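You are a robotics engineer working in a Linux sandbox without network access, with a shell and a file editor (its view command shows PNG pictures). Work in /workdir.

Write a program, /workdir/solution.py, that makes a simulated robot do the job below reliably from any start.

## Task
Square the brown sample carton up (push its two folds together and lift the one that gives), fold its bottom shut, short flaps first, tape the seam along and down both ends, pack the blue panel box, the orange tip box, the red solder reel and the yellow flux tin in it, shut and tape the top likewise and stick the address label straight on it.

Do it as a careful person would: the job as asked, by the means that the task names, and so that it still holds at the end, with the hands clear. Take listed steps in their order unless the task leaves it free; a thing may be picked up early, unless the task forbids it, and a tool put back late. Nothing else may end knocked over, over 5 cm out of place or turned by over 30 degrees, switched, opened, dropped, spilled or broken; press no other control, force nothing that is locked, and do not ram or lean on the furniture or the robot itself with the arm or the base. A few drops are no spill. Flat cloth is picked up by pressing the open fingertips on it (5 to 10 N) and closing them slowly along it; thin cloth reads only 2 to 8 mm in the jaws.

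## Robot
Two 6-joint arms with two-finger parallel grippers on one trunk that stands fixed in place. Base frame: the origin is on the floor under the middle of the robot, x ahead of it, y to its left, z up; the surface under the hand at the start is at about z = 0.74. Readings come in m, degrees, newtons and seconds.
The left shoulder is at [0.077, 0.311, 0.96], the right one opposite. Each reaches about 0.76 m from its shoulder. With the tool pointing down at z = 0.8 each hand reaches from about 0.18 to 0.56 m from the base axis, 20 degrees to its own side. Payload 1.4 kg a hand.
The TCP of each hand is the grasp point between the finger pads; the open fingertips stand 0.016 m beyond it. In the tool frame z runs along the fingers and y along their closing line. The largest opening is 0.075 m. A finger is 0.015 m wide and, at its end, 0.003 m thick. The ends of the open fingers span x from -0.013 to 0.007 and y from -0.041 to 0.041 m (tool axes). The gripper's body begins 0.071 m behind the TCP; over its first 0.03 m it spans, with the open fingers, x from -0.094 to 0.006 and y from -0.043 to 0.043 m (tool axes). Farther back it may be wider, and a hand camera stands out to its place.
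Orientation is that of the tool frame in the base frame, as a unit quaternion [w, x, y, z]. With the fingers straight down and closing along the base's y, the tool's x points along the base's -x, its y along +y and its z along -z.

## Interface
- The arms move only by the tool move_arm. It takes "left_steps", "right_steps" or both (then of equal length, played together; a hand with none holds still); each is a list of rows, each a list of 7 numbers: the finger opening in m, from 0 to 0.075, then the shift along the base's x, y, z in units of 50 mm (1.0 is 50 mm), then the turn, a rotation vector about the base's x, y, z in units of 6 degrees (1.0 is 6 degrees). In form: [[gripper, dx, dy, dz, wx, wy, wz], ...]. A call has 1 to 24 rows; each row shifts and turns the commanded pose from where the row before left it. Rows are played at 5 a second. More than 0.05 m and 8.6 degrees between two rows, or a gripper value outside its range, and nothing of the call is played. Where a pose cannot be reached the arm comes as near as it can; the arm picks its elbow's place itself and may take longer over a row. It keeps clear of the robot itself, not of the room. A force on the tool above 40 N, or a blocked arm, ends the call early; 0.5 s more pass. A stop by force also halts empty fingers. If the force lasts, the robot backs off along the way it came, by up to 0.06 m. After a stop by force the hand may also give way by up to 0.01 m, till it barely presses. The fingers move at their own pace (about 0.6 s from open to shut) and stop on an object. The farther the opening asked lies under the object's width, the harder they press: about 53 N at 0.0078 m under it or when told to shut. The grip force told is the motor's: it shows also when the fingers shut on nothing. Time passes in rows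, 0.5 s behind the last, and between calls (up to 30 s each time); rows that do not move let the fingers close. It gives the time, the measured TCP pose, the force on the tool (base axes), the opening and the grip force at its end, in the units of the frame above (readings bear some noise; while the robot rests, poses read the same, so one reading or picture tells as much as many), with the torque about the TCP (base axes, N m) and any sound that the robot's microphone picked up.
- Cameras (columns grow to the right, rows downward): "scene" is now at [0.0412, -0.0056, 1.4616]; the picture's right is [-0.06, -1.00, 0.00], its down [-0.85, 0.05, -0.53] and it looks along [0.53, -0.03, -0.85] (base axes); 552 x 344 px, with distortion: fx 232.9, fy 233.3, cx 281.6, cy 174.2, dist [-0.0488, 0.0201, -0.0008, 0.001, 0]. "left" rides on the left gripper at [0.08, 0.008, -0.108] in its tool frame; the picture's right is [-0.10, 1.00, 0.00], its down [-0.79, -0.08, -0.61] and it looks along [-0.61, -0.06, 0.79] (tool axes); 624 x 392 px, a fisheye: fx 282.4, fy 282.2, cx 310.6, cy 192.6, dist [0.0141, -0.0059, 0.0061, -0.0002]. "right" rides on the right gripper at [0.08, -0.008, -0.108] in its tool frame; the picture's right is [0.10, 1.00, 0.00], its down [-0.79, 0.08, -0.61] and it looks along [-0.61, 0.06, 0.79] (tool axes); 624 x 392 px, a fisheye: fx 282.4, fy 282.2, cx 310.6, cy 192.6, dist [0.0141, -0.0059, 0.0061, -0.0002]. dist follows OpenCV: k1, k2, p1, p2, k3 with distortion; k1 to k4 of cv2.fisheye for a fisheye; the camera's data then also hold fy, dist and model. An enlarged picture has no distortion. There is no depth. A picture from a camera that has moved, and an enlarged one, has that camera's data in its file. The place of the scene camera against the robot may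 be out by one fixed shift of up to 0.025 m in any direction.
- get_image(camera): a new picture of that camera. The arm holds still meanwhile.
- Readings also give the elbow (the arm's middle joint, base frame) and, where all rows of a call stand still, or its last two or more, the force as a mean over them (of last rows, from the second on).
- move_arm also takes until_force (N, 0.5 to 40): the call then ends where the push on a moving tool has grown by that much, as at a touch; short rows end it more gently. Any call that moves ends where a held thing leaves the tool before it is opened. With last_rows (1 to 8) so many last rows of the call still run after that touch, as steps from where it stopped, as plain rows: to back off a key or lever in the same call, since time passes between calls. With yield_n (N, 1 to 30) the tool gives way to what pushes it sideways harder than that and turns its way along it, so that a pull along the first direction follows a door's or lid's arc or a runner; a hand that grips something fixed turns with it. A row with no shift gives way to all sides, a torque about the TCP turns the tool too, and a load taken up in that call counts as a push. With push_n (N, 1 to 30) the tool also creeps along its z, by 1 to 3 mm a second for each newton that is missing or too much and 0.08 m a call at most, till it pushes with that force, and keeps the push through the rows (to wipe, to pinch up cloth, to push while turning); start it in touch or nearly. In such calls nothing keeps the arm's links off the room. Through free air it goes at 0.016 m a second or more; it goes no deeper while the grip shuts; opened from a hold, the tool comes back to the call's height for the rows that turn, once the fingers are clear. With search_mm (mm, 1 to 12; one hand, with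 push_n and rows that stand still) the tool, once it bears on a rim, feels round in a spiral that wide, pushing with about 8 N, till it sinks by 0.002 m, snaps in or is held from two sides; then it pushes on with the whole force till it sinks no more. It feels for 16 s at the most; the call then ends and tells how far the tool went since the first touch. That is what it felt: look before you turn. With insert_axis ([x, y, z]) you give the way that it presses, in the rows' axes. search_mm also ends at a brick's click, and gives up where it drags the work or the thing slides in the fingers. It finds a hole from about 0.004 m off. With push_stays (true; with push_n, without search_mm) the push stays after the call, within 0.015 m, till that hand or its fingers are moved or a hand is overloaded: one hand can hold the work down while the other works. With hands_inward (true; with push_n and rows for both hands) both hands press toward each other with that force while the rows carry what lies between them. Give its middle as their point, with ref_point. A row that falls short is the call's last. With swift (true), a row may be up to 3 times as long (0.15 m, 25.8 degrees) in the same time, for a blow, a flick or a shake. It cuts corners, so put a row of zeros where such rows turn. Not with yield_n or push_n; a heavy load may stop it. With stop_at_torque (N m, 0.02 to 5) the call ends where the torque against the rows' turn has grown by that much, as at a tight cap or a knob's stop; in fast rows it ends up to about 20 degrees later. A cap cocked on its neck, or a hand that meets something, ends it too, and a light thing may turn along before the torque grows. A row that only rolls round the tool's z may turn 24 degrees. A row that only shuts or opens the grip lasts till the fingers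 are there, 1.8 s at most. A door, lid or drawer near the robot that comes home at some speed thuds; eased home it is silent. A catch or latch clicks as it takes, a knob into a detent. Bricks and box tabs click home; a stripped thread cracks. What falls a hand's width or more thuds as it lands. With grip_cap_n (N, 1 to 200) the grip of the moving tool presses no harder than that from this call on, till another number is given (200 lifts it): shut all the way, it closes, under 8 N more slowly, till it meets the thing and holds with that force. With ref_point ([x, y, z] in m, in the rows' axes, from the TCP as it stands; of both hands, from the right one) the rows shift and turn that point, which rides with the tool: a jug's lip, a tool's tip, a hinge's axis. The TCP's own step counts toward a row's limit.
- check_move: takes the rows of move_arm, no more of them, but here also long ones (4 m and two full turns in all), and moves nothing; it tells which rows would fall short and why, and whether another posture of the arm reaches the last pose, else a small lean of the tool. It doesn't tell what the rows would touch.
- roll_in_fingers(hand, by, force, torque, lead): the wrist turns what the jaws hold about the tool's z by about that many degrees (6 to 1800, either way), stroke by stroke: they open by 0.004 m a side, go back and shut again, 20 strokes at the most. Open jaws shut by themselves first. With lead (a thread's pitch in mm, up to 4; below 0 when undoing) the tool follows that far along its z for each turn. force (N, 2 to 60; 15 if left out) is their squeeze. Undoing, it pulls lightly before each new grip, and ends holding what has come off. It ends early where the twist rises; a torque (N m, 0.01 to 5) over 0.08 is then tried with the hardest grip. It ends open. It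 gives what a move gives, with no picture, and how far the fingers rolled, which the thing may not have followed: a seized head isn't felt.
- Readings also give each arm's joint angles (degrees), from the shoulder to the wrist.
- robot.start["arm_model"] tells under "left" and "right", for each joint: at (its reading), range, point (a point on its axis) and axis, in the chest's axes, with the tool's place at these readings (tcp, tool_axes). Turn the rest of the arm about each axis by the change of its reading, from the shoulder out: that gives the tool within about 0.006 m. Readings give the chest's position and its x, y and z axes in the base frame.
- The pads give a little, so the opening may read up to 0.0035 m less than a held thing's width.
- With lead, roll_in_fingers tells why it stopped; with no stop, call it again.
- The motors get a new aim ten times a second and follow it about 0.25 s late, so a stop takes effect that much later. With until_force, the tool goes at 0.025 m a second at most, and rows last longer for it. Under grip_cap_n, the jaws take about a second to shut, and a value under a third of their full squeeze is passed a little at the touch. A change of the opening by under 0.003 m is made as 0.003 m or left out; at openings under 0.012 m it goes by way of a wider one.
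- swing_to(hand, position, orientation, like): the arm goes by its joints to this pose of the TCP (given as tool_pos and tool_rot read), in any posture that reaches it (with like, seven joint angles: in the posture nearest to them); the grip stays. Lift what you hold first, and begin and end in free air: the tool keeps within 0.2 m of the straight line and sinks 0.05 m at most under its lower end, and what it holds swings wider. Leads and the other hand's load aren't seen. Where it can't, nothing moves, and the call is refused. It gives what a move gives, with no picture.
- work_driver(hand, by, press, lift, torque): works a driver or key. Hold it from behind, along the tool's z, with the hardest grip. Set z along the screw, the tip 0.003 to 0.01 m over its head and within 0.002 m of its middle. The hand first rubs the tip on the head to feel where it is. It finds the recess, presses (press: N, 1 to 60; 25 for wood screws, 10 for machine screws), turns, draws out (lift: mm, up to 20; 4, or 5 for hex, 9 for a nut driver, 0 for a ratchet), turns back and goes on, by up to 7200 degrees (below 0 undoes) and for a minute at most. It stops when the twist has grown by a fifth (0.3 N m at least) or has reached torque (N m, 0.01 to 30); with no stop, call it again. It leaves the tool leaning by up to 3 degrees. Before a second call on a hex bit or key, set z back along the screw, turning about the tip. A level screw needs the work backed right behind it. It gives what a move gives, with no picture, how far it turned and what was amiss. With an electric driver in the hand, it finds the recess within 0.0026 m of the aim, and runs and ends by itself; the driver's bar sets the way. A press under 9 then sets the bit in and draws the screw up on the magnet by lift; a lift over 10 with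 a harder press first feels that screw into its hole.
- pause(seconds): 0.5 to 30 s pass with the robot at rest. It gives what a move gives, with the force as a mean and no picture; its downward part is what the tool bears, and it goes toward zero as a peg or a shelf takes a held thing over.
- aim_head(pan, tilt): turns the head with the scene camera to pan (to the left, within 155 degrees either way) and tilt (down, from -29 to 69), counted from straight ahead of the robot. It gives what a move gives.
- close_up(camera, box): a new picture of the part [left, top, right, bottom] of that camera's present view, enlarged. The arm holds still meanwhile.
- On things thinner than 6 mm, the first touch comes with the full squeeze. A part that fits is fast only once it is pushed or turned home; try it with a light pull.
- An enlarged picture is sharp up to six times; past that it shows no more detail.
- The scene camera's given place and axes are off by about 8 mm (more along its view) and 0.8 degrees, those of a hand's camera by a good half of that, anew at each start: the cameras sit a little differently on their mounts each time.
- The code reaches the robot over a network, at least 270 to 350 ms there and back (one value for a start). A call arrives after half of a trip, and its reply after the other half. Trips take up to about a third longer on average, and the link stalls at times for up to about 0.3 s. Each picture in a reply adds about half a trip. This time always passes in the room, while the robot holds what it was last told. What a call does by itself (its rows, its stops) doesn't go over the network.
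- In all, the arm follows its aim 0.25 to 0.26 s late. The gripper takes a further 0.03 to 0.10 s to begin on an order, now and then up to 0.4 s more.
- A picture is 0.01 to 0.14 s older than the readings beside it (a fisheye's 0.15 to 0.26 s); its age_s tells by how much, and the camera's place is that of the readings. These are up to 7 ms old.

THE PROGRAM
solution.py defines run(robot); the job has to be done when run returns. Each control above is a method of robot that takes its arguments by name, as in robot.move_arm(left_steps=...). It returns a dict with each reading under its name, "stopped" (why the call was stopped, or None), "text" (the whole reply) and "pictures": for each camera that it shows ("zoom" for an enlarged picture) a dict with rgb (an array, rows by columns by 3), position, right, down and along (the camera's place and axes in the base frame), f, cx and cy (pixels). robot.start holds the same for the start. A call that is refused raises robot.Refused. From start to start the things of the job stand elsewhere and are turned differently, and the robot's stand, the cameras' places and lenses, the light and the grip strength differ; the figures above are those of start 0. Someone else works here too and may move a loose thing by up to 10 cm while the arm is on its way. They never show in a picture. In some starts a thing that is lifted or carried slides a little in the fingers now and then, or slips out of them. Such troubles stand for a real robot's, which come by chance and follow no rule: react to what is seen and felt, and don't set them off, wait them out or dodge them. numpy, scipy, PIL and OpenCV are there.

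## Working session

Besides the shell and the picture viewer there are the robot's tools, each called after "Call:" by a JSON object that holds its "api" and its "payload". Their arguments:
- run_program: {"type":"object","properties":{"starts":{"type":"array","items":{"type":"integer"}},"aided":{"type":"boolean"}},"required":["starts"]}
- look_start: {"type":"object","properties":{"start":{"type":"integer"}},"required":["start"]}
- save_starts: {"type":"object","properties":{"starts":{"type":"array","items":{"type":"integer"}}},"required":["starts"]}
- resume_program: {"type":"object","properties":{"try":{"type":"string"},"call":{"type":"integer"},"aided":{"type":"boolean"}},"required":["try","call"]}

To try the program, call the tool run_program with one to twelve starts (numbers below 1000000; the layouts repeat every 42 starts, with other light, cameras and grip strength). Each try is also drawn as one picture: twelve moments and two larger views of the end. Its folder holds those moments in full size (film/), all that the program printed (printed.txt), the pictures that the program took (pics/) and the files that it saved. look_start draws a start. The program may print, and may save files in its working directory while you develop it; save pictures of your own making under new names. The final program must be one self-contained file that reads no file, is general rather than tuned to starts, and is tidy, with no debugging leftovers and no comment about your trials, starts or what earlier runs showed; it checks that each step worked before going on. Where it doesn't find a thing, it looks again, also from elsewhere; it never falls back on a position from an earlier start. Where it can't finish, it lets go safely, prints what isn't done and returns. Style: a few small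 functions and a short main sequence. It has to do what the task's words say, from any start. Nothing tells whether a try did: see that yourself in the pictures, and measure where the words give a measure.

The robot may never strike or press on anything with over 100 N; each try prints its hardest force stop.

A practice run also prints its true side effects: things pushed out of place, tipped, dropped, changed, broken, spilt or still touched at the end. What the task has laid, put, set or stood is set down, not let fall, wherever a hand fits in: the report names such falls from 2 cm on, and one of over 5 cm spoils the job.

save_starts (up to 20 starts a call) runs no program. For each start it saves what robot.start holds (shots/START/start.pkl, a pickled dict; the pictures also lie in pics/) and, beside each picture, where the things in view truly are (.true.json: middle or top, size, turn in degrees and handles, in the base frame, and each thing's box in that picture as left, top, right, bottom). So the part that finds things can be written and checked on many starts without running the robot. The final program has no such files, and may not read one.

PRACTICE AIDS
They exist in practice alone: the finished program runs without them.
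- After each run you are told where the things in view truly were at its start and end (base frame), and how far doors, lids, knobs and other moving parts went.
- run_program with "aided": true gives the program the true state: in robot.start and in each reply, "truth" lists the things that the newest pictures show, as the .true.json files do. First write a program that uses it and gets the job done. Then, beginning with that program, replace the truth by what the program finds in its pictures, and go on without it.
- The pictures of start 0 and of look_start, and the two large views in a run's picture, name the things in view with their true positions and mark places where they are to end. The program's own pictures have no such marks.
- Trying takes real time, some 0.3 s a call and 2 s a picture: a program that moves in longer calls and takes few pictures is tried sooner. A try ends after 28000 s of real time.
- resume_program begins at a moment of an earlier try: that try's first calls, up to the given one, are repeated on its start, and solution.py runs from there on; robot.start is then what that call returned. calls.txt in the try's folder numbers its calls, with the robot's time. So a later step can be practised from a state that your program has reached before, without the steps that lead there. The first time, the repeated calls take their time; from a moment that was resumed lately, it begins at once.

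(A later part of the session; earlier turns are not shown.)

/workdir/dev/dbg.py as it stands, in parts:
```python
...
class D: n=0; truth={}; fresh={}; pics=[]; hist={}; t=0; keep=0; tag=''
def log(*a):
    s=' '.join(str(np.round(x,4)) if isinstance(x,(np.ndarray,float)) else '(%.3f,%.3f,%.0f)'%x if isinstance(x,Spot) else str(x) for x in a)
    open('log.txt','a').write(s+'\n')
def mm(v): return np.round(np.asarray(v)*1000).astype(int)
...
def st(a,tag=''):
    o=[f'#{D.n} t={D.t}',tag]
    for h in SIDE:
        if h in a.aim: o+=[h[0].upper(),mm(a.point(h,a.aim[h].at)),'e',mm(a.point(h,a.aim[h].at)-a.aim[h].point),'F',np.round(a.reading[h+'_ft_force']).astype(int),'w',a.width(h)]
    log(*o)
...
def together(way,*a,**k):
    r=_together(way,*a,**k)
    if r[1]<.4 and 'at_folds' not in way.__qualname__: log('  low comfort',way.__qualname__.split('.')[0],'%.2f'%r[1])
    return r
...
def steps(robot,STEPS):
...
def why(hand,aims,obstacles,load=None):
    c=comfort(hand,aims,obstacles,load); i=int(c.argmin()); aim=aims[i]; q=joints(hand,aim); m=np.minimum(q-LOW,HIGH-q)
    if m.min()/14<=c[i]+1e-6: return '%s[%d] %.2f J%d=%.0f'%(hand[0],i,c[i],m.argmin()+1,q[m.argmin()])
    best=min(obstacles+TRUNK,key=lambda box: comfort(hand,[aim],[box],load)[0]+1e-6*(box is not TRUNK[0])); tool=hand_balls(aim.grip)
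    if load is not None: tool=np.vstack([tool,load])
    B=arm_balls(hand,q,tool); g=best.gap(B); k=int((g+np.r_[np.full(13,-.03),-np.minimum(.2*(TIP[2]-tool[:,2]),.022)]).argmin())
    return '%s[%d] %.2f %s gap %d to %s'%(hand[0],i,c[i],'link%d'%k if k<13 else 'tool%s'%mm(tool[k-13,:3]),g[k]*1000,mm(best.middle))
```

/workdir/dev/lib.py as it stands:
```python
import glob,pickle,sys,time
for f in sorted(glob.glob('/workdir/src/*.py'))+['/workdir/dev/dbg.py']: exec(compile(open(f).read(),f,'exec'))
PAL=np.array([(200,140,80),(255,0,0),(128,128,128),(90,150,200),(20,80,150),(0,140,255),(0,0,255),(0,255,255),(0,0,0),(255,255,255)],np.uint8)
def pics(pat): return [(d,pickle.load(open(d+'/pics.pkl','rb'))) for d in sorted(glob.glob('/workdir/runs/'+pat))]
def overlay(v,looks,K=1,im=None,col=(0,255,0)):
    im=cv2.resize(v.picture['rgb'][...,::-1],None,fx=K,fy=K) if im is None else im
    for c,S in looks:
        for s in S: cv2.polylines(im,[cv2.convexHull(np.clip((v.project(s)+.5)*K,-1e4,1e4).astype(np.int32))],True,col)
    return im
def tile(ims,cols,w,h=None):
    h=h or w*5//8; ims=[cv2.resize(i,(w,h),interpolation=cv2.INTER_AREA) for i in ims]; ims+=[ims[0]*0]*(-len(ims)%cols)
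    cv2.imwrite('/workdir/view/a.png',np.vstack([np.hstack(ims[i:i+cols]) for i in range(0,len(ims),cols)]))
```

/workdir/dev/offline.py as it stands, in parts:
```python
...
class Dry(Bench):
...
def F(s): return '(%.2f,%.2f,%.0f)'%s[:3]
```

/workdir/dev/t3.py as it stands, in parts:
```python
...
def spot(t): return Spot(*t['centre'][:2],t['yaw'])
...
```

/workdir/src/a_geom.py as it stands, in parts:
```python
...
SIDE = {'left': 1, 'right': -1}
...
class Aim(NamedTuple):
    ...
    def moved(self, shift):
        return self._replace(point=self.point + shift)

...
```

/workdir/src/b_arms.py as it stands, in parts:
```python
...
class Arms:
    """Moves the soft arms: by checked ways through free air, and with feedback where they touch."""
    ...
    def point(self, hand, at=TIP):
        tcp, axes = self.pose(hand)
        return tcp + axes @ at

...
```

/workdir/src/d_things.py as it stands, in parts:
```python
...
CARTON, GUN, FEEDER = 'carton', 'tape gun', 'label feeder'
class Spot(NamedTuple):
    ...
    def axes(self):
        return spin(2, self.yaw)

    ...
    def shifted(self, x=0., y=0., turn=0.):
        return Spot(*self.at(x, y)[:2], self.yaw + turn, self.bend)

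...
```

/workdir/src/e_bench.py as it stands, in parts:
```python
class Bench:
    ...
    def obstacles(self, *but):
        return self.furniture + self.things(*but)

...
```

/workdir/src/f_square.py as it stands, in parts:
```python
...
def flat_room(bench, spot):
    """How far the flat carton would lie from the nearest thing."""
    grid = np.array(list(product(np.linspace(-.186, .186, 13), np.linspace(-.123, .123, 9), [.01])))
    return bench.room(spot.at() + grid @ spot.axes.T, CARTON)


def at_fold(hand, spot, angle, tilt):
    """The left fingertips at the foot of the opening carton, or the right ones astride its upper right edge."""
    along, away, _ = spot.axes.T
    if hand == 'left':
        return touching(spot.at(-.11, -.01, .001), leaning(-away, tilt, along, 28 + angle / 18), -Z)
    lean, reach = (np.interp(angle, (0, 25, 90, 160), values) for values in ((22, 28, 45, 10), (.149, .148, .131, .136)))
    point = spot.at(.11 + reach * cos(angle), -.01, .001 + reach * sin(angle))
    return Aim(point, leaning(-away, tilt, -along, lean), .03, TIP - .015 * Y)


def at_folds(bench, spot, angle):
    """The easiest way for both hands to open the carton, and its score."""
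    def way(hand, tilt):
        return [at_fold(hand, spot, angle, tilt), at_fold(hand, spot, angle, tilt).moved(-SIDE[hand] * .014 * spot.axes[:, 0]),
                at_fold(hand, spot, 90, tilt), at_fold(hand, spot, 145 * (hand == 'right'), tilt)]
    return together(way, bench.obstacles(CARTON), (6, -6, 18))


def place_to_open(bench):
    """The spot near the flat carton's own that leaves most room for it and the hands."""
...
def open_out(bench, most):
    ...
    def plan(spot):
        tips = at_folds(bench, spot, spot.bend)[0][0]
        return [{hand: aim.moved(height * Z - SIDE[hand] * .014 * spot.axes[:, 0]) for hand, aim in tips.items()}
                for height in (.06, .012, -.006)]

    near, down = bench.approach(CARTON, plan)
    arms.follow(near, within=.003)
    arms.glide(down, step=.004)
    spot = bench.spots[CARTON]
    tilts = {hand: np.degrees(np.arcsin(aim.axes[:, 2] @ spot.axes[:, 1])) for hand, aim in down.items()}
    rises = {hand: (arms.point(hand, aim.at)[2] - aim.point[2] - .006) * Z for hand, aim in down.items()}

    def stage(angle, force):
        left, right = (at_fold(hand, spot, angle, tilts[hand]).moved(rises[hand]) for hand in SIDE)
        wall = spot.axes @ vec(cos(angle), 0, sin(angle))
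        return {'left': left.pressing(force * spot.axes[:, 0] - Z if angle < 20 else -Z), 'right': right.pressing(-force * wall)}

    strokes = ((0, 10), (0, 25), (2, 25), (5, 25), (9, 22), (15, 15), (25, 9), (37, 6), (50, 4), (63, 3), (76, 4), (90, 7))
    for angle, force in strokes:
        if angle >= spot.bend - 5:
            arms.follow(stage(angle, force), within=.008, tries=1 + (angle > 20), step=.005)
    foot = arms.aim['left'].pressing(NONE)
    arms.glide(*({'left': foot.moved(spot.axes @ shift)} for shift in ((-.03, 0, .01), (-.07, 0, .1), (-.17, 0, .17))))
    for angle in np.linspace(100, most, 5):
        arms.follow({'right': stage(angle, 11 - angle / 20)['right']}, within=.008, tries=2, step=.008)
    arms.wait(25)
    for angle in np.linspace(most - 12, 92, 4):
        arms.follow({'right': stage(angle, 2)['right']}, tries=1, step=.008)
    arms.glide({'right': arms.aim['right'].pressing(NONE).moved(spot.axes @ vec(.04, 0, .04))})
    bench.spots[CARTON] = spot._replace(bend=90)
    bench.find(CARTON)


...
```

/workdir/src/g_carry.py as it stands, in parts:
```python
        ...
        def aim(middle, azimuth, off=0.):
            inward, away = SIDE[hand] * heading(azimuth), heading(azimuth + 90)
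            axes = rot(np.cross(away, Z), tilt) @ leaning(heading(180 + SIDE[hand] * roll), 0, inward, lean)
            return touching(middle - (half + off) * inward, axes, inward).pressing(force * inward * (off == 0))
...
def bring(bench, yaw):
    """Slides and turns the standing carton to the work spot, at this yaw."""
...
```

```bash
cd /workdir && python3 - <<'EOF'
s=open('src/f_square.py').read()
s=s.replace("28 + angle / 18","22 + angle / 22")
s=s.replace('''        return [at_fold(hand, spot, angle, tilt), at_fold(hand, spot, angle, tilt).moved(-SIDE[hand] * .014 * spot.axes[:, 0]),
                at_fold(hand, spot, 90, tilt), at_fold(hand, spot, 145 * (hand == 'right'), tilt)]
    return together(way, bench.obstacles(CARTON), (6, -6, 18))''','''        beside = at_fold(hand, spot, angle, tilt).moved(.004 * Z - SIDE[hand] * .013 * spot.axes[:, 0])
        return [beside, *(at_fold(hand, spot, late, tilt).moved(.004 * Z) for late in (85, 145 * (hand == 'right')))]
    return together(way, bench.obstacles(CARTON), (6, -6, 18, 30))''')
s=s.replace('''        return [{hand: aim.moved(height * Z - SIDE[hand] * .014 * spot.axes[:, 0]) for hand, aim in tips.items()}
                for height in (.06, .012, -.006)]''','''        return [{hand: aim.moved(height * Z) for hand, aim in tips.items()} for height in (.06, .008, -.011)]''')
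s=s.replace("aim.point[2] - .006) * Z","aim.point[2] - .007) * Z")
s=s.replace("(63, 3), (76, 4), (90, 7))","(63, 3), (75, 5), (86, 11))")
s=s.replace("for angle in np.linspace(100, most, 5):\n        arms.follow({'right': stage(angle, 11 - angle / 20)['right']}","for angle in np.linspace(98, most, 5):\n        arms.follow({'right': stage(angle, 24 - angle / 7)['right']}")
open('src/f_square.py','w').write(s)
s=open('dev/dbg.py').read()
s+='''_follow=Arms.follow
def follow(a,*S,**k):
    for s in S:
        r=_follow(a,s,**k)
        if D.verbose: st(a,'  fo')
    return r
Arms.follow=follow; D.verbose=0
'''
open('dev/dbg.py','w').write(s)
EOF
cat > /tmp/t.py <<'EOF'
exec(open('/workdir/dev/offline.py').read())
for n in range(20):
    b=Dry(n); s=b.spots[CARTON]; g=place_to_open(b); W,c=at_folds(b,g.shifted(-.075),0)
    print(n,F(s),F(g),mm(flat_room(b,g)),[why(h,[s[h] for s in W],b.obstacles(CARTON)) for h in SIDE] if c<.6 else '')
EOF
python3 /tmp/t.py
cat > dev/x3.py <<'EOF'
def run(robot):
    D.keep=1; D.verbose=1
    steps(robot,[('square',square_up),('stand',stand_up),('bring',lambda b: bring(b,-90))])
EOF
dev/mk dev/dbg.py dev/x3.py
```

```text
0 (0.39,-0.03,-84) (0.38,0.00,-100) 28 
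1 (0.50,0.07,-92) (0.42,0.03,-80) 40 
2 (0.46,-0.01,-108) (0.37,-0.01,-90) 36 
3 (0.46,0.03,-90) (0.37,0.03,-80) 40 
4 (0.51,-0.02,-90) (0.42,-0.03,-80) 39 
5 (0.47,0.01,-92) (0.39,0.03,-90) 27 
6 (0.27,-0.07,-111) (0.36,0.04,-100) 22 
7 (0.41,-0.07,-90) (0.32,-0.07,-90) 26 ['l[0] 0.52 tool[-67  11 -48] gap 4 to [381 235 778]', 'r[0] 0.77 tool[  91    0 -122] gap 15 to [  0   0 880]']
8 (0.29,0.07,-106) (0.38,0.08,-90) 25 
9 (0.41,-0.02,-90) (0.32,-0.03,-90) 21 ['l[1] 0.56 tool[-55  25 -88] gap 9 to [381 285 778]', 'r[0] 0.77 tool[  91    0 -122] gap 15 to [  0   0 880]']
10 (0.46,-0.02,-90) (0.37,-0.03,-80) 39 
11 (0.51,-0.02,-90) (0.42,-0.03,-80) 39 
12 (0.42,-0.04,-100) (0.52,-0.01,-90) 4 
13 (0.51,-0.01,-7) (0.38,0.06,-60) 29 
14 (0.43,-0.11,-79) (0.45,-0.07,-100) -1 
15 (0.40,0.05,-64) (0.36,0.06,-90) 35 
16 (0.40,0.02,-96) (0.36,0.04,-100) 18 
17 (0.46,0.03,-90) (0.37,0.03,-80) 40 
18 (0.40,-0.08,-87) (0.42,-0.04,-100) 17 ['l[1] 0.55 tool[-12  25 -88] gap 9 to [380 237 778]', 'r[0] 1.00 tool[  91    0 -122] gap 69 to [  0   0 880]']
19 (0.32,0.01,-87) (0.38,-0.01,-90) 79 
12:30:54
```

Call:
{"api": "run_program", "payload": {"starts": [0,1,8], "aided": true}}

```text
start 0: the program ran to its end; ended at 212 s after 90 calls; force stops 0; side effects: so carton right is still touched; so carton back is still touched; picture: runs/048_start0/film.png
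truly, at the start (base frame, m): brown sample carton middle [0.383, 0.045, 0.742], turned -84.0 degrees; blue panel box middle [0.605, 0.133, 0.759], turned -42.0 degrees; brown sample carton inside top [0.341, 0.041, 0.818], turned -84.0 degrees; orange tip box middle [0.675, -0.425, 0.752], turned 100.0 degrees; red solder reel middle [0.546, 0.259, 0.756], turned 84.0 degrees; yellow flux tin middle [0.498, -0.507, 0.755], turned 174.0 degrees; address label middle [0.324, 0.3, 0.815], turned -103.0 degrees; label feeder middle [0.356, 0.293, 0.777], turned -103.0 degrees; red tape gun middle [0.419, -0.306, 0.769], turned 10.0 degrees; brown sample carton right bottom flap middle [0.32, -0.148, 0.744], turned to -0.0 degrees (shut 90.0, open 0.0); brown sample carton back bottom flap middle [0.313, -0.113, 0.751], turned to 0.0 degrees (shut 90.0, open 0.0); brown sample carton right wall middle [0.402, -0.139, 0.744], turned to 2.0 degrees (shut 90.0, open 0.0)
truly, at the end (base frame, m): brown sample carton middle [0.448, -0.025, 0.789], turned -59.0 degrees; blue panel box middle [0.605, 0.133, 0.759], turned -42.0 degrees; brown sample carton inside top [0.395, -0.019, 0.858], turned -59.0 degrees; orange tip box middle [0.675, -0.425, 0.752], turned 100.0 degrees; red solder reel middle [0.558, 0.379, 0.756], turned 99.0 degrees; yellow flux tin middle [0.498, -0.507, 0.755], turned 174.0 degrees; address label middle [0.334, 0.435, 0.815], turned -94.0 degrees; brown sample carton right wall middle [0.534, -0.167, 0.871], turned to 2.0 degrees (shut 90.0, open 0.0); brown sample carton back wall middle [0.516, -0.137, 0.861], turned to 178.0 degrees (shut 90.0, open 0.0); brown sample carton right bottom flap middle [0.464, -0.21, 0.871], turned to -0.0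 degrees (shut 90.0, open 0.0); brown sample carton left top flap middle [0.5, 0.047, 0.78], turned to -0.8 degrees (shut 90.0, open 0.0); brown sample carton back bottom flap middle [0.443, -0.182, 0.861], turned to 0.0 degrees (shut 90.0, open 0.0); brown sample carton left wall middle [0.43, 0.004, 0.78], turned to 2.0 degrees (shut 90.0, open 0.0); brown sample carton back top flap middle [0.59, -0.092, 0.862], turned to -0.9 degrees (shut 90.0, open 0.0); brown sample carton front top flap middle [0.521, 0.02, 0.789], turned to 1.2 degrees (shut 90.0, open 0.0); brown sample carton left bottom flap middle [0.359, -0.038, 0.78], turned to -0.9 degrees (shut 90.0, open 0.0)
truly, parts that move: brown sample carton right bottom flap turns from 90 (shut) to 0 (open) degrees: -0 at the start, -0 to -0 on the way, -0 at the end; brown sample carton back bottom flap turns from 90 (shut) to 0 (open) degrees: 0 at the start, 0 to 0 on the way, 0 at the end; brown sample carton right wall turns from 90 (shut) to 0 (open) degrees: 2 at the start, 2 to 2 on the way, 2 at the end; brown sample carton left bottom flap turns from 90 (shut) to 0 (open) degrees: 0 at the start, -0.9 to 2 on the way, -0.9 at the end; brown sample carton left wall turns from 90 (shut) to 0 (open) degrees: 2 at the start, 2 to 2 on the way, 2 at the end; brown sample carton back wall turns from 90 (shut) to 0 (open) degrees: 178 at the start, 178 to 178 on the way, 178 at the end; brown sample carton front bottom flap turns from 90 (shut) to 0 (open) degrees: 0 at the start, -1.4 to 1.3 on the way, 1.3 at the end; brown sample carton left top flap turns from 90 (shut) to 0 (open) degrees: 0 at the start, -1.3 to 0.3 on the way, -0.8 at the end

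start 1: the program ran to its end; ended at 641 s after 240 calls; force stops 2, the hardest at 40 N; side effects: none; picture: runs/048_start1/film.png
truly, at the start (base frame, m): blue panel box middle [0.692, 0.183, 0.759], turned -10.0 degrees; brown sample carton inside top [0.463, 0.144, 0.818], turned -92.0 degrees; orange tip box middle [0.599, -0.431, 0.752], turned -138.0 degrees; red solder reel middle [0.619, 0.311, 0.756], turned 157.0 degrees; yellow flux tin middle [0.443, -0.392, 0.755], turned 170.0 degrees; address label middle [0.448, 0.335, 0.815], turned -90.0 degrees; brown sample carton back bottom flap middle [0.414, -0.005, 0.751], turned to 0.0 degrees (shut 90.0, open 0.0); brown sample carton back wall middle [0.501, -0.007, 0.751], turned to 178.0 degrees (shut 90.0, open 0.0); brown sample carton front bottom flap middle [0.419, 0.145, 0.742], turned to 0.0 degrees (shut 90.0, open 0.0); brown sample carton left bottom flap middle [0.424, 0.18, 0.748], turned to 0.0 degrees (shut 90.0, open 0.0); label feeder middle [0.481, 0.335, 0.777], turned -90.0 degrees; brown sample carton back top flap middle [0.587, -0.01, 0.751], turned to 0.0 degrees (shut 90.0, open 0.0); red tape gun middle [0.519, -0.256, 0.769], turned 10.0 degrees; brown sample carton left wall middle [0.506, 0.178, 0.748], turned to 2.0 degrees (shut 90.0, open 0.0); brown sample carton front top flap middle [0.592, 0.14, 0.742], turned to 0.0 degrees (shut 90.0, open 0.0)
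truly, at the end (base frame, m): brown sample carton middle [0.351, 0.212, 0.742], turned -78.0 degrees; blue panel box middle [0.692, 0.183, 0.759], turned -10.0 degrees; brown sample carton inside top [0.31, 0.203, 0.818], turned -78.0 degrees; orange tip box middle [0.599, -0.431, 0.752], turned -138.0 degrees; red solder reel middle [0.619, 0.311, 0.756], turned 157.0 degrees; yellow flux tin middle [0.443, -0.392, 0.755], turned 170.0 degrees; address label middle [0.464, 0.435, 0.815], turned -82.0 degrees; brown sample carton back wall middle [0.383, 0.066, 0.751], turned to 178.0 degrees (shut 90.0, open 0.0); brown sample carton back bottom flap middle [0.299, 0.048, 0.75], turned to 0.9 degrees (shut 90.0, open 0.0); brown sample carton back top flap middle [0.467, 0.084, 0.751], turned to -0.2 degrees (shut 90.0, open 0.0); brown sample carton front bottom flap middle [0.267, 0.194, 0.741], turned to -0.2 degrees (shut 90.0, open 0.0); brown sample carton front top flap middle [0.436, 0.231, 0.742], turned to -0.5 degrees (shut 90.0, open 0.0); brown sample carton left wall middle [0.344, 0.247, 0.748], turned to 2.0 degrees (shut 90.0, open 0.0); brown sample carton left bottom flap middle [0.263, 0.229, 0.748], turned to 0.2 degrees (shut 90.0, open 0.0); brown sample carton left top flap middle [0.424, 0.264, 0.748], turned to 0.8 degrees (shut 90.0, open 0.0); label feeder middle [0.497, 0.44, 0.777], turned -82.0 degrees
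truly, parts that move: brown sample carton back bottom flap turns from 90 (shut) to 0 (open) degrees: 0 at the start, -0.3 to 2.7 on the way, 0.9 at the end; brown sample carton back wall turns from 90 (shut) to 0 (open) degrees: 178 at the start, 178 to 178 on the way, 178 at the end; brown sample carton front bottom flap turns from 90 (shut) to 0 (open) degrees: 0 at the start, -0.2 to 0.1 on the way, -0.2 at the end; brown sample carton left bottom flap turns from 90 (shut) to 0 (open) degrees: 0 at the start, 0 to 0.2 on the way, 0.2 at the end; brown sample carton back top flap turns from 90 (shut) to 0 (open) degrees: 0 at the start, -0.2 to 0.1 on the way, -0.2 at the end; brown sample carton left wall turns from 90 (shut) to 0 (open) degrees: 2 at the start, 2 to 2 on the way, 2 at the end; brown sample carton front top flap turns from 90 (shut) to 0 (open) degrees: 0 at the start, -7.8 to 0.8 on the way, -0.5 at the end; brown sample carton left top flap turns from 90 (shut) to 0 (open) degrees: 0 at the start, -0.3 to 7.8 on the way, 0.8 at the end

start 8: the program ran to its end; ended at 294 s after 134 calls; force stops 0; side effects: so carton right is still touched; so carton back is still touched; picture: runs/048_start8/film.png
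truly, at the start (base frame, m): blue panel box middle [0.54, 0.332, 0.759], turned -57.0 degrees; brown sample carton inside top [0.267, 0.156, 0.818], turned -106.0 degrees; orange tip box middle [0.258, -0.423, 0.752], turned -114.0 degrees; red solder reel middle [0.389, 0.353, 0.756], turned -101.0 degrees; yellow flux tin middle [0.466, -0.479, 0.755], turned 55.0 degrees; address label middle [0.235, 0.345, 0.815], turned -88.0 degrees; brown sample carton left wall middle [0.317, 0.178, 0.748], turned to 2.0 degrees (shut 90.0, open 0.0); red tape gun middle [0.319, -0.256, 0.769], turned 10.0 degrees; label feeder middle [0.268, 0.346, 0.777], turned -88.0 degrees; brown sample carton left bottom flap middle [0.237, 0.201, 0.748], turned to 0.0 degrees (shut 90.0, open 0.0); brown sample carton left top flap middle [0.396, 0.156, 0.748], turned to 0.0 degrees (shut 90.0, open 0.0); brown sample carton front bottom flap middle [0.224, 0.168, 0.742], turned to 0.0 degrees (shut 90.0, open 0.0); brown sample carton front top flap middle [0.39, 0.121, 0.742], turned to 0.0 degrees (shut 90.0, open 0.0); brown sample carton back wall middle [0.266, 0.0, 0.751], turned to 178.0 degrees (shut 90.0, open 0.0); brown sample carton back bottom flap middle [0.183, 0.024, 0.751], turned to 0.0 degrees (shut 90.0, open 0.0); brown sample carton back top flap middle [0.349, -0.023, 0.751], turned to 0.0 degrees (shut 90.0, open 0.0)
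truly, at the end (base frame, m): blue panel box middle [0.542, 0.334, 0.759], turned -60.0 degrees; brown sample carton inside top [0.246, 0.182, 0.857], turned -47.0 degrees; orange tip box middle [0.258, -0.423, 0.752], turned -114.0 degrees; red solder reel middle [0.366, 0.526, 0.756], turned -91.0 degrees; yellow flux tin middle [0.466, -0.479, 0.755], turned 55.0 degrees; address label middle [0.193, 0.513, 0.815], turned -73.0 degrees; brown sample carton right wall middle [0.415, 0.069, 0.869], turned to 2.0 degrees (shut 90.0, open 0.0); brown sample carton back wall middle [0.391, 0.094, 0.86], turned to 178.0 degrees (shut 90.0, open 0.0); brown sample carton right bottom flap middle [0.355, 0.011, 0.865], turned to -0.0 degrees (shut 90.0, open 0.0); brown sample carton back bottom flap middle [0.329, 0.034, 0.857], turned to -0.8 degrees (shut 90.0, open 0.0); brown sample carton left wall middle [0.277, 0.216, 0.781], turned to 2.0 degrees (shut 90.0, open 0.0); brown sample carton left top flap middle [0.336, 0.274, 0.785], turned to -0.3 degrees (shut 90.0, open 0.0); brown sample carton back top flap middle [0.452, 0.154, 0.865], turned to 0.2 degrees (shut 90.0, open 0.0); brown sample carton left bottom flap middle [0.218, 0.159, 0.778], turned to -1.8 degrees (shut 90.0, open 0.0); brown sample carton front top flap middle [0.362, 0.251, 0.794], turned to 0.5 degrees (shut 90.0, open 0.0); brown sample carton front bottom flap middle [0.239, 0.132, 0.787], turned to 2.2 degrees (shut 90.0, open 0.0)
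truly, parts that move: brown sample carton left wall turns from 90 (shut) to 0 (open) degrees: 2 at the start, 2 to 2 on the way, 2 at the end; brown sample carton left bottom flap turns from 90 (shut) to 0 (open) degrees: 0 at the start, -4.1 to 1.9 on the way, -1.8 at the end; brown sample carton left top flap turns from 90 (shut) to 0 (open) degrees: 0 at the start, -0.6 to 0 on the way, -0.3 at the end; brown sample carton front bottom flap turns from 90 (shut) to 0 (open) degrees: 0 at the start, -1.7 to 2.2 on the way, 2.2 at the end; brown sample carton front top flap turns from 90 (shut) to 0 (open) degrees: 0 at the start, 0 to 1 on the way, 0.5 at the end; brown sample carton back wall turns from 90 (shut) to 0 (open) degrees: 178 at the start, 178 to 178 on the way, 178 at the end; brown sample carton back bottom flap turns from 90 (shut) to 0 (open) degrees: 0 at the start, -0.8 to 0.3 on the way, -0.8 at the end; brown sample carton back top flap turns from 90 (shut) to 0 (open) degrees: 0 at the start, 0 to 0.2 on the way, 0.2 at the end
```

```bash
cd /workdir; cat > dev/lg <<'EOF'
#!/bin/bash
# lg <run prefix> <from mark> [lines]: the log from that mark on
cd /workdir; for d in runs/$1*; do echo $d; sed -n "/== ${2:-survey} /,\$p" $d/log.txt | grep -v -E '^ +(File|D.tag|~|raise|steps|Traceback)|^Traceback|^$' | sed -E 's/ [a-z]{2,3}f=0\b//g; s/ +/ /g; s/\[ /[/g' | cut -c1-170 | head -${3:-60}; done
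EOF
chmod +x dev/lg; dev/lg 048 survey 45
```

```text
runs/048_start0
== survey call 30 t=43
#31 t=43 find carton (0.392,-0.027,-84,0) err 1,2,0 tilt 0 bw=178 lw=2 rw=2
#34 t=58 find carton (0.392,-0.028,-84,0) err 1,2,0 tilt 0 bw=178 lw=2 rw=2
#37 t=66 find carton (0.396,0.011,-102,0) err 2,6,0 tilt 0 bw=178 lw=2 rw=2
#40 t=73 find carton (0.413,0.082,-102,-2) err 3,4,0 tilt 0 bw=178 lw=2 rw=2
#41 t=75.5 fo L [429 206 755] e [1 0 2] F [0 1 1] w 0.0 R [347 -180 754] e [2 0 1] F [-1 2 2] w 0.03
#43 t=81.2 fo L [424 184 740] e [-1 -7 1] F [7 9 1] w 0.0 R [348 -169 743] e [-2 1 2] F [-4 -11 1] w 0.0311
#44 t=86.2 fo L [427 179 742] e [1 -12 3] F [9 20 -1] w 0.0 R [351 -165 745] e [1 5 4] F [-7 -24 3] w 0.0322
#45 t=87.8 fo L [427 182 741] e [1 -10 2] F [8 20 3] w 0.0 R [351 -163 745] e [1 7 -1] F [-4 -21 -2] w 0.0318
#46 t=89.0 fo L [427 183 741] e [1 -8 2] F [3 20 1] w 0.0 R [351 -162 754] e [1 7 -1] F [-1 -19 -3] w 0.0318
#47 t=91.0 fo L [427 185 740] e [1 -7 1] F [4 16 2] w 0.0 R [349 -162 763] e [-1 5 -1] F [-4 -14 0] w 0.0314
#48 t=93.7 fo L [427 188 740] e [1 -4 1] F [2 9 3] w 0.0 R [349 -163 775] e [-2 1 -5] F [-2 -9 0] w 0.0307
#50 t=98.8 fo L [427 199 739] e [2 8 0] F [1 -1 4] w 0.0 R [353 -154 802] e [0 1 -2] F [0 -4 0] w 0.0303
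#52 t=102.2 fo L [427 199 739] e [1 7 0] F [0 2 3] w 0.0 R [354 -139 826] e [-2 -2 -3] F [1 -2 -1] w 0.0303
#53 t=104.3 fo L [427 199 739] e [1 7 0] F [4 4 3] w 0.0 R [361 -120 847] e [0 -7 -3] F [-1 -7 0] w 0.0307
 ! 55 move_arm ['stopped in row 2 (right hand): the held thing left the tool; the commanded pose is now the measured one']
#55 t=108.2 fo L [422 189 740] e [-3 -3 1] F [0 0 0] w 0.0 R [370 -73 879] e [2 12 14] F [0 0 0] w 0.03
#57 t=111.6 fo L [423 191 739] e [-3 0 0] F [1 5 4] w 0.0 R [366 -67 875] e [-8 -9 3] F [-2 -14 10] w 0.0311
#59 t=116.3 fo L [430 210 739] e [5 18 0] F [4 13 8] w 0.0 R [368 -48 867] e [-10 -15 -7] F [-7 -21 14] w 0.0322
#61 t=123.4 fo L [565 327 871] e [105 -31 -38] F [1 0 0] w 0.0 R [381 -6 874] e [-3 0 2] F [-3 -16 9] w 0.0311
#63 t=126.8 fo L [565 327 871] e [105 -31 -38] F [0 0 0] w 0.0 R [403 27 886] e [13 7 20] F [-3 -15 11] w 0.0314
#65 t=130.1 fo L [565 327 871] e [105 -31 -38] F [0 0 0] w 0.0 R [408 69 890] e [13 25 35] F [-2 -16 14] w 0.0322
#67 t=134.1 fo L [565 327 871] e [105 -31 -38] F [0 0 -1] w 0.0 R [417 99 886] e [18 33 46] F [-2 -17 21] w 0.0344
 ! 68 move_arm ['stopped in row 5 (right hand): the arm was blocked; the commanded pose is now the measured one']
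 ! 69 move_arm ['stopped in row 21 (right hand): the arm was blocked; the commanded pose is now the measured one']
#69 t=141.0 fo L [567 327 871] e [107 -31 -38] F [0 1 0] w 0.0 R [432 119 915] e [29 35 96] F [0 -2 2] w 0.03
#71 t=172.1 fo L [567 326 871] e [107 -31 -38] F [0 0 0] w 0.0 R [424 98 874] e [25 32 34] F [-3 -15 18] w 0.0355
 ! 72 move_arm ['stopped in row 6 (right hand): the arm was blocked; the commanded pose is now the measured one']
#72 t=174.7 fo L [567 326 871] e [106 -32 -38] F [0 1 0] w 0.0 R [421 92 874] e [28 52 17] F [-2 -3 0] w 0.0296
 ! 73 move_arm ['stopped in row 24 (right hand): the arm was blocked; the commanded pose is now the measured one']
#73 t=180.8 fo L [567 326 871] e [106 -32 -38] F [-1 0 1] w 0.0 R [400 39 877] e [12 28 9] F [-1 -1 0] w 0.0296
 ! 74 move_arm ['stopped in row 21 (right hand): the arm was blocked; the commanded pose is now the measured one']
#74 t=186.4 fo L [567 326 871] e [106 -32 -38] F [0 0 0] w 0.0 R [376 -29 863] e [-5 -10 -9] F [0 0 0] w 0.03
 ! 75 move_arm ['stopped in row 1 (right hand): the held thing left the tool; the commanded pose is now the measured one']
#76 t=187 find carton (0.417,0.144,-85,20) err 22,-20,9 tilt 25 btf=-1 bw=178 ftf=1 lw=2 rw=2
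#81 t=197 find carton (0.433,0.096,-70,19) err 26,-2,9 tilt 28 btf=-1 bw=178 lbf=1 lw=2 rw=2
#84 t=202 find carton (0.463,0.040,-58,23) err 30,-11,7 tilt 27 btf=-1 bw=178 ftf=1 lbf=1 lw=2 rw=2
#87 t=207 find carton (0.513,0.001,-58,34) err 27,-9,5 tilt 26 bw=178 fbf=1 lw=2 rw=2
#90 t=212 find carton (0.473,-0.036,-51,28) err 25,-11,7 tilt 25 bw=178 ftf=1 lw=2 rw=2
 open_out(bench, most)
 near, down = bench.approach(CARTON, plan)
<run_path>.Trouble: the carton does not stay in one place
real 194 sim 212 calls 90
runs/048_start1
== survey call 30 t=47
#31 t=47 find carton (0.506,0.065,-91,0) tilt None lw=2
#34 t=64 find carton (0.506,0.065,-91,0) tilt None bw=178 lw=2
#37 t=73 find carton (0.426,0.029,-82,0) err 1,-3,0 tilt 0 bw=178 lw=2
#40 t=81 find carton (0.419,0.102,-81,-5) err 4,-4,1 tilt 0 bw=178 lw=2
#42 t=84.7 fo L [387 223 753] e [-1 0 0] F [0 0 1] w 0.0 R [446 -167 753] e [1 0 0] F [0 0 0] w 0.03
#44 t=90.5 fo L [389 202 738] e [-2 -8 3] F [-3 9 3] w 0.0 R [449 -151 752] e [-2 4 4] F [-1 -10 5] w 0.0307
#45 t=95.0 fo L [390 199 740] e [-1 -11 5] F [-5 22 1] w 0.0 R [448 -145 754] e [-3 10 5] F [6 -22 0] w 0.0318
#46 t=96.6 fo L [391 199 739] e [-1 -10 4] F [-6 20 4] w 0.0 R [448 -145 753] e [-3 10 -1] F [-1 -20 4] w 0.0318
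#47 t=98.2 fo L [402 202 741] e [11 -8 6] F [-5 18 2] w 0.0 R [438 -147 752] e [-13 7 -9] F [5 -20 0] w 0.0318
#48 t=100.3 fo L [403 206 739] e [12 -3 4] F [-1 14 1] w 0.0 R [424 -147 755] e [-26 6 -17] F [2 -14 -3] w 0.0314
#49 t=103.2 fo L [401 209 737] e [9 0 3] F [1 9 3] w 0.0 R [451 -144 783] e [1 5 -4] F [3 -8 0] w 0.0307
#51 t=109.4 fo L [393 220 734] e [1 10 -1] F [2 -1 5] w 0.0 R [450 -137 808] e [1 4 -3] F [-2 -4 0] w 0.0303
#53 t=112.9 fo L [392 217 735] e [1 8 0] F [0 3 4] w 0.0 R [452 -131 832] e [6 -9 -3] F [1 -6 0] w 0.0303
#55 t=118.1 fo L [392 217 735] e [1 8 0] F [2 5 3] w 0.0 R [451 -102 869] e [9 -4 12] F [2 -7 2] w 0.0303
#57 t=121.9 fo L [392 216 735] e [1 7 0] F [1 9 5] w 0.0 R [431 -54 897] e [-6 16 26] F [-2 -9 5] w 0.0303
#59 t=126.0 fo L [392 216 735] e [1 6 0] F [1 10 5] w 0.0 R [416 -44 892] e [-16 -2 13] F [-3 -17 10] w 0.0311
 ! 61 move_arm ['stopped in row 5 (right hand): the force on the tool passed its limit at 40 N (the readings are from after the stop); the commanded pose is now the measu
#61 t=130.7 fo L [395 220 735] e [4 11 0] F [0 2 2] w 0.0 R [411 -43 893] e [-17 -26 13] F [2 -3 1] w 0.0392
#64 t=140.4 fo L [361 317 919] e [-3 -60 14] F [0 -1 0] w 0.0 R [423 23 889] e [-1 13 10] F [-2 -8 10] w 0.0322
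#66 t=143.8 fo L [361 317 919] e [-3 -60 14] F [0 -1 0] w 0.0 R [423 41 905] e [4 5 32] F [-8 -20 19] w 0.0326
#68 t=147.4 fo L [361 317 919] e [-3 -60 14] F [-1 -1 -1] w 0.0 R [423 87 908] e [8 27 46] F [-3 -18 24] w 0.0337
 ! 69 move_arm ['stopped in row 5 (right hand): the force on the tool passed its limit at 40 N (the readings are from after the stop); the commanded pose is now the measu
 ! 70 move_arm ['stopped in row 1 (right hand): the held thing left the tool; the commanded pose is now the measured one']
#70 t=150.6 fo L [361 317 919] e [-3 -60 14] F [0 -1 0] w 0.0 R [424 107 945] e [12 24 99] F [2 0 0] w 0.0303
 ! 71 move_arm ['stopped in row 20 (right hand): the arm was blocked; the commanded pose is now the measured one']
 ! 72 move_arm ['stopped in row 19 (right hand): the arm was blocked; the commanded pose is now the measured one']
#72 t=160.1 fo L [360 317 919] e [-3 -60 14] F [0 -1 0] w 0.0 R [435 122 955] e [26 21 129] F [1 1 5] w 0.0241
 ! 74 move_arm ['stopped in row 23 (right hand): the arm was blocked; the commanded pose is now the measured one']
#74 t=191.4 fo L [360 317 919] e [-3 -60 14] F [-1 -1 0] w 0.0 R [445 116 934] e [33 34 87] F [1 0 0] w 0.0289
 ! 75 move_arm ['stopped in row 20 (right hand): the arm was blocked; the commanded pose is now the measured one']
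#75 t=196.9 fo L [361 317 919] e [-3 -60 14] F [0 0 0] w 0.0 R [449 97 911] e [33 41 47] F [0 -1 1] w 0.0281
 ! 76 move_arm ['stopped in row 23 (right hand): the arm was blocked; the commanded pose is now the measured one']
#76 t=203.4 fo L [361 317 919] e [-3 -60 14] F [0 0 1] w 0.0 R [428 62 885] e [7 34 9] F [-1 -1 2] w 0.0333
 ! 77 move_arm ['stopped in row 22 (right hand): the arm was blocked; the commanded pose is now the measured one']
#77 t=209.2 fo L [361 317 919] e [-3 -60 14] F [0 0 1] w 0.0 R [410 -4 856] e [-16 0 -23] F [0 0 1] w 0.0263
#79 t=211 find carton (0.347,0.214,-77,4) err -5,4,0 tilt 0 bw=178 ltf=1 lw=2
#84 t=219 find carton (0.348,0.212,-77,4) err -4,2,0 tilt 0 bw=178 ltf=1 lw=2
 ! 85 move_arm ["left hand out of reach, approached as far as the arm can: row 1 (row 1: the arm would meet the robot's body; short by 0.006 m and 0.0 degrees)"]
 ! 86 move_arm ["left hand out of reach, approached as far as the arm can: row 1 (row 1: the arm would meet the robot's body; short by 0.009 m and 0.0 degrees)"]
 ! 87 move_arm ["left hand out of reach, approached as far as the arm can: row 1 (row 1: the arm would meet the robot's body; short by 0.01 m and 0.0 degrees)"]
#87 t=222.7 fo L [311 332 801] e [1 0 48] F [-1 0 1] w 0.0 R [397 -53 787] e [-1 0 22] F [-2 -1 1] w 0.0303
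 ! 88 move_arm ["left hand out of reach, approached as far as the arm can: row 1 (row 1: the arm would meet the robot's body; short by 0.003 m and 0.0 degrees)"]
#89 t=227.1 fo L [303 276 802] e [-11 -41 2] F [1 1 -1] w 0.0 R [385 7 773] e [-10 49 2] F [-2 -2 0] w 0.0303
#90 t=230.5 fo L [299 245 817] e [-14 -72 17] F [-1 -2 2] w 0.0 R [369 53 803] e [-26 96 32] F [-2 -1 0] w 0.0303
runs/048_start8
== survey call 30 t=43
#31 t=43 find carton (0.286,0.071,-104,0) tilt None lw=2
#34 t=58 find carton (0.287,0.072,-104,0) tilt None bw=178 lw=2 rw=2
#37 t=67 find carton (0.382,0.080,-93,0) tilt None bw=178 lw=2 rw=2
#40 t=75 find carton (0.388,0.153,-92,-8) tilt None bw=178 lw=2 rw=2
#41 t=77.8 fo L [381 278 754] e [0 0 1] F [1 0 1] w 0.0 R [363 -115 755] e [1 1 2] F [-1 0 1] w 0.03
#43 t=83.5 fo L [381 265 741] e [-1 1 1] F [0 12 2] w 0.0 R [368 -101 742] e [-2 4 1] F [-2 -11 0] w 0.031
#44 t=88.0 fo L [378 258 742] e [-3 -5 2] F [-3 23 2] w 0.0 R [372 -100 743] e [2 6 3] F [-1 -24 2] w 0.0322
#45 t=89.2 fo L [379 259 741] e [-3 -5 1] F [2 25 2] w 0.0 R [374 -100 743] e [4 5 -2] F [2 -21 -1] w 0.0319
#46 t=90.5 fo L [379 259 741] e [-3 -5 1] F [1 24 3] w 0.0 R [374 -100 751] e [4 4 -2] F [-3 -23 0] w 0.0319
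#47 t=92.3 fo L [379 260 741] e [-2 -4 1] F [-2 20 4] w 0.0 R [374 -101 760] e [3 2 -3] F [3 -16 -1] w 0.0314
#48 t=94.8 fo L [380 261 741] e [-1 -2 1] F [-1 13 4] w 0.0 R [364 -103 773] e [-6 -3 -6] F [0 -11 -2] w 0.031
#50 t=100.1 fo L [383 271 740] e [1 7 0] F [-3 2 6] w 0.0 R [368 -92 800] e [-3 -2 -3] F [1 -8 1] w 0.0307
#52 t=103.4 fo L [383 271 740] e [2 8 0] F [-2 5 6] w 0.0 R [372 -86 822] e [1 -14 -6] F [0 -11 1] w 0.031
#54 t=106.9 fo L [384 271 740] e [2 8 0] F [-3 9 6] w 0.0 R [376 -29 871] e [4 18 22] F [1 -4 1] w 0.0305
#55 t=108.5 fo L [384 270 740] e [2 6 0] F [-1 8 5] w 0.0 R [372 -17 875] e [-1 2 11] F [0 -5 2] w 0.0305
#56 t=110.1 fo L [384 268 741] e [3 4 1] F [-1 10 5] w 0.0 R [373 -1 876] e [-1 -9 5] F [-1 -7 4] w 0.031
#58 t=115.1 fo L [384 268 741] e [3 5 1] F [-1 12 3] w 0.0 R [371 4 877] e [-3 -31 5] F [1 -29 19] w 0.0317
 ! 60 move_arm ['stopped in row 6 (right hand): the held thing left the tool; the commanded pose is now the measured one']
#61 t=124.7 fo L [403 392 915] e [16 -42 5] F [-1 0 -1] w 0.0 R [364 67 876] e [-11 5 6] F [5 -11 8] w 0.0298
#63 t=127.8 fo L [403 392 915] e [16 -42 5] F [-1 -1 0] w 0.0 R [377 104 884] e [1 16 19] F [3 -12 9] w 0.0307
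#65 t=131.4 fo L [403 392 915] e [16 -42 5] F [0 0 -1] w 0.0 R [384 133 881] e [7 19 28] F [2 -16 15] w 0.0329
#67 t=135.1 fo L [403 392 915] e [16 -42 5] F [0 0 1] w 0.0 R [386 145 892] e [8 9 54] F [-1 -22 24] w 0.0341
 ! 69 move_arm ['stopped in row 3 (right hand): the arm was blocked; the commanded pose is now the measured one']
#69 t=138.7 fo L [403 392 915] e [16 -41 5] F [0 0 0] w 0.0 R [397 195 898] e [19 41 80] F [5 3 2] w 0.031
 ! 71 move_arm ['stopped in row 21 (right hand): the arm was blocked; the commanded pose is now the measured one']
#71 t=170.0 fo L [403 392 915] e [16 -41 5] F [-1 -1 0] w 0.0 R [393 187 891] e [15 52 52] F [5 4 2] w 0.03
 ! 72 move_arm ['stopped in row 22 (right hand): the arm was blocked; the commanded pose is now the measured one']
#72 t=175.8 fo L [404 392 915] e [17 -42 5] F [-1 0 0] w 0.0 R [381 170 878] e [4 61 22] F [-1 -2 -1] w 0.0384
 ! 73 move_arm ['stopped in row 24 (right hand): the arm was blocked; the commanded pose is now the measured one']
#73 t=181.9 fo L [403 392 915] e [17 -42 5] F [1 0 0] w 0.0 R [399 101 879] e [23 22 11] F [-3 0 2] w 0.0245
 ! 74 move_arm ['stopped in row 20 (right hand): the arm was blocked; the commanded pose is now the measured one']
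#74 t=187.2 fo L [404 391 915] e [17 -42 5] F [1 2 0] w 0.0 R [377 41 854] e [2 -8 -17] F [-2 -1 2] w 0.0401
 ! 75 move_arm ['stopped in row 1 (right hand): the held thing left the tool; the commanded pose is now the measured one']
#76 t=188 find carton (0.363,0.262,-77,16) tilt None bw=178 ftf=1 lbf=1 lw=2 rw=2
#80 t=194 find carton (0.355,0.278,-81,2) tilt None bw=178 lw=2 rw=2
#83 t=197 find carton (0.355,0.277,-81,2) tilt None bw=178 lw=2 rw=2
#85 t=200.5 fo L [325 397 753] e [-1 -1 0] F [0 1 1] w 0.0 R [385 7 759] e [-1 0 -1] F [-1 -2 1] w 0.0298
#87 t=206.2 fo L [329 388 745] e [0 4 1] F [-1 13 2] w 0.0 R [383 29 746] e [0 9 11] F [3 -9 5] w 0.0307
#88 t=210.6 fo L [329 384 747] e [1 0 3] F [-5 24 3] w 0.0 R [383 33 746] e [-1 14 11] F [2 -25 5] w 0.0317
#89 t=212.1 fo L [328 383 747] e [0 -1 3] F [-4 25 5] w 0.0 R [384 32 746] e [0 13 5] F [4 -22 7] w 0.0314
#90 t=213.6 fo L [326 383 746] e [-2 -1 2] F [-4 22 5] w 0.0 R [385 32 746] e [1 12 -2] F [8 -17 5] w 0.0314
#91 t=215.6 fo L [326 383 745] e [-2 -1 2] F [-5 19 4] w 0.0 R [386 29 746] e [2 7 -12] F [4 -15 4] w 0.0312
#92 t=218.2 fo L [326 383 745] e [-2 -1 1] F [0 14 5] w 0.0 R [374 23 753] e [-9 -2 -21] F [0 -8 -1] w 0.0305
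#94 t=224.3 fo L [327 388 744] e [-2 4 0] F [-1 2 6] w 0.0 R [380 27 788] e [-2 -7 -10] F [0 -8 0] w 0.0305
```

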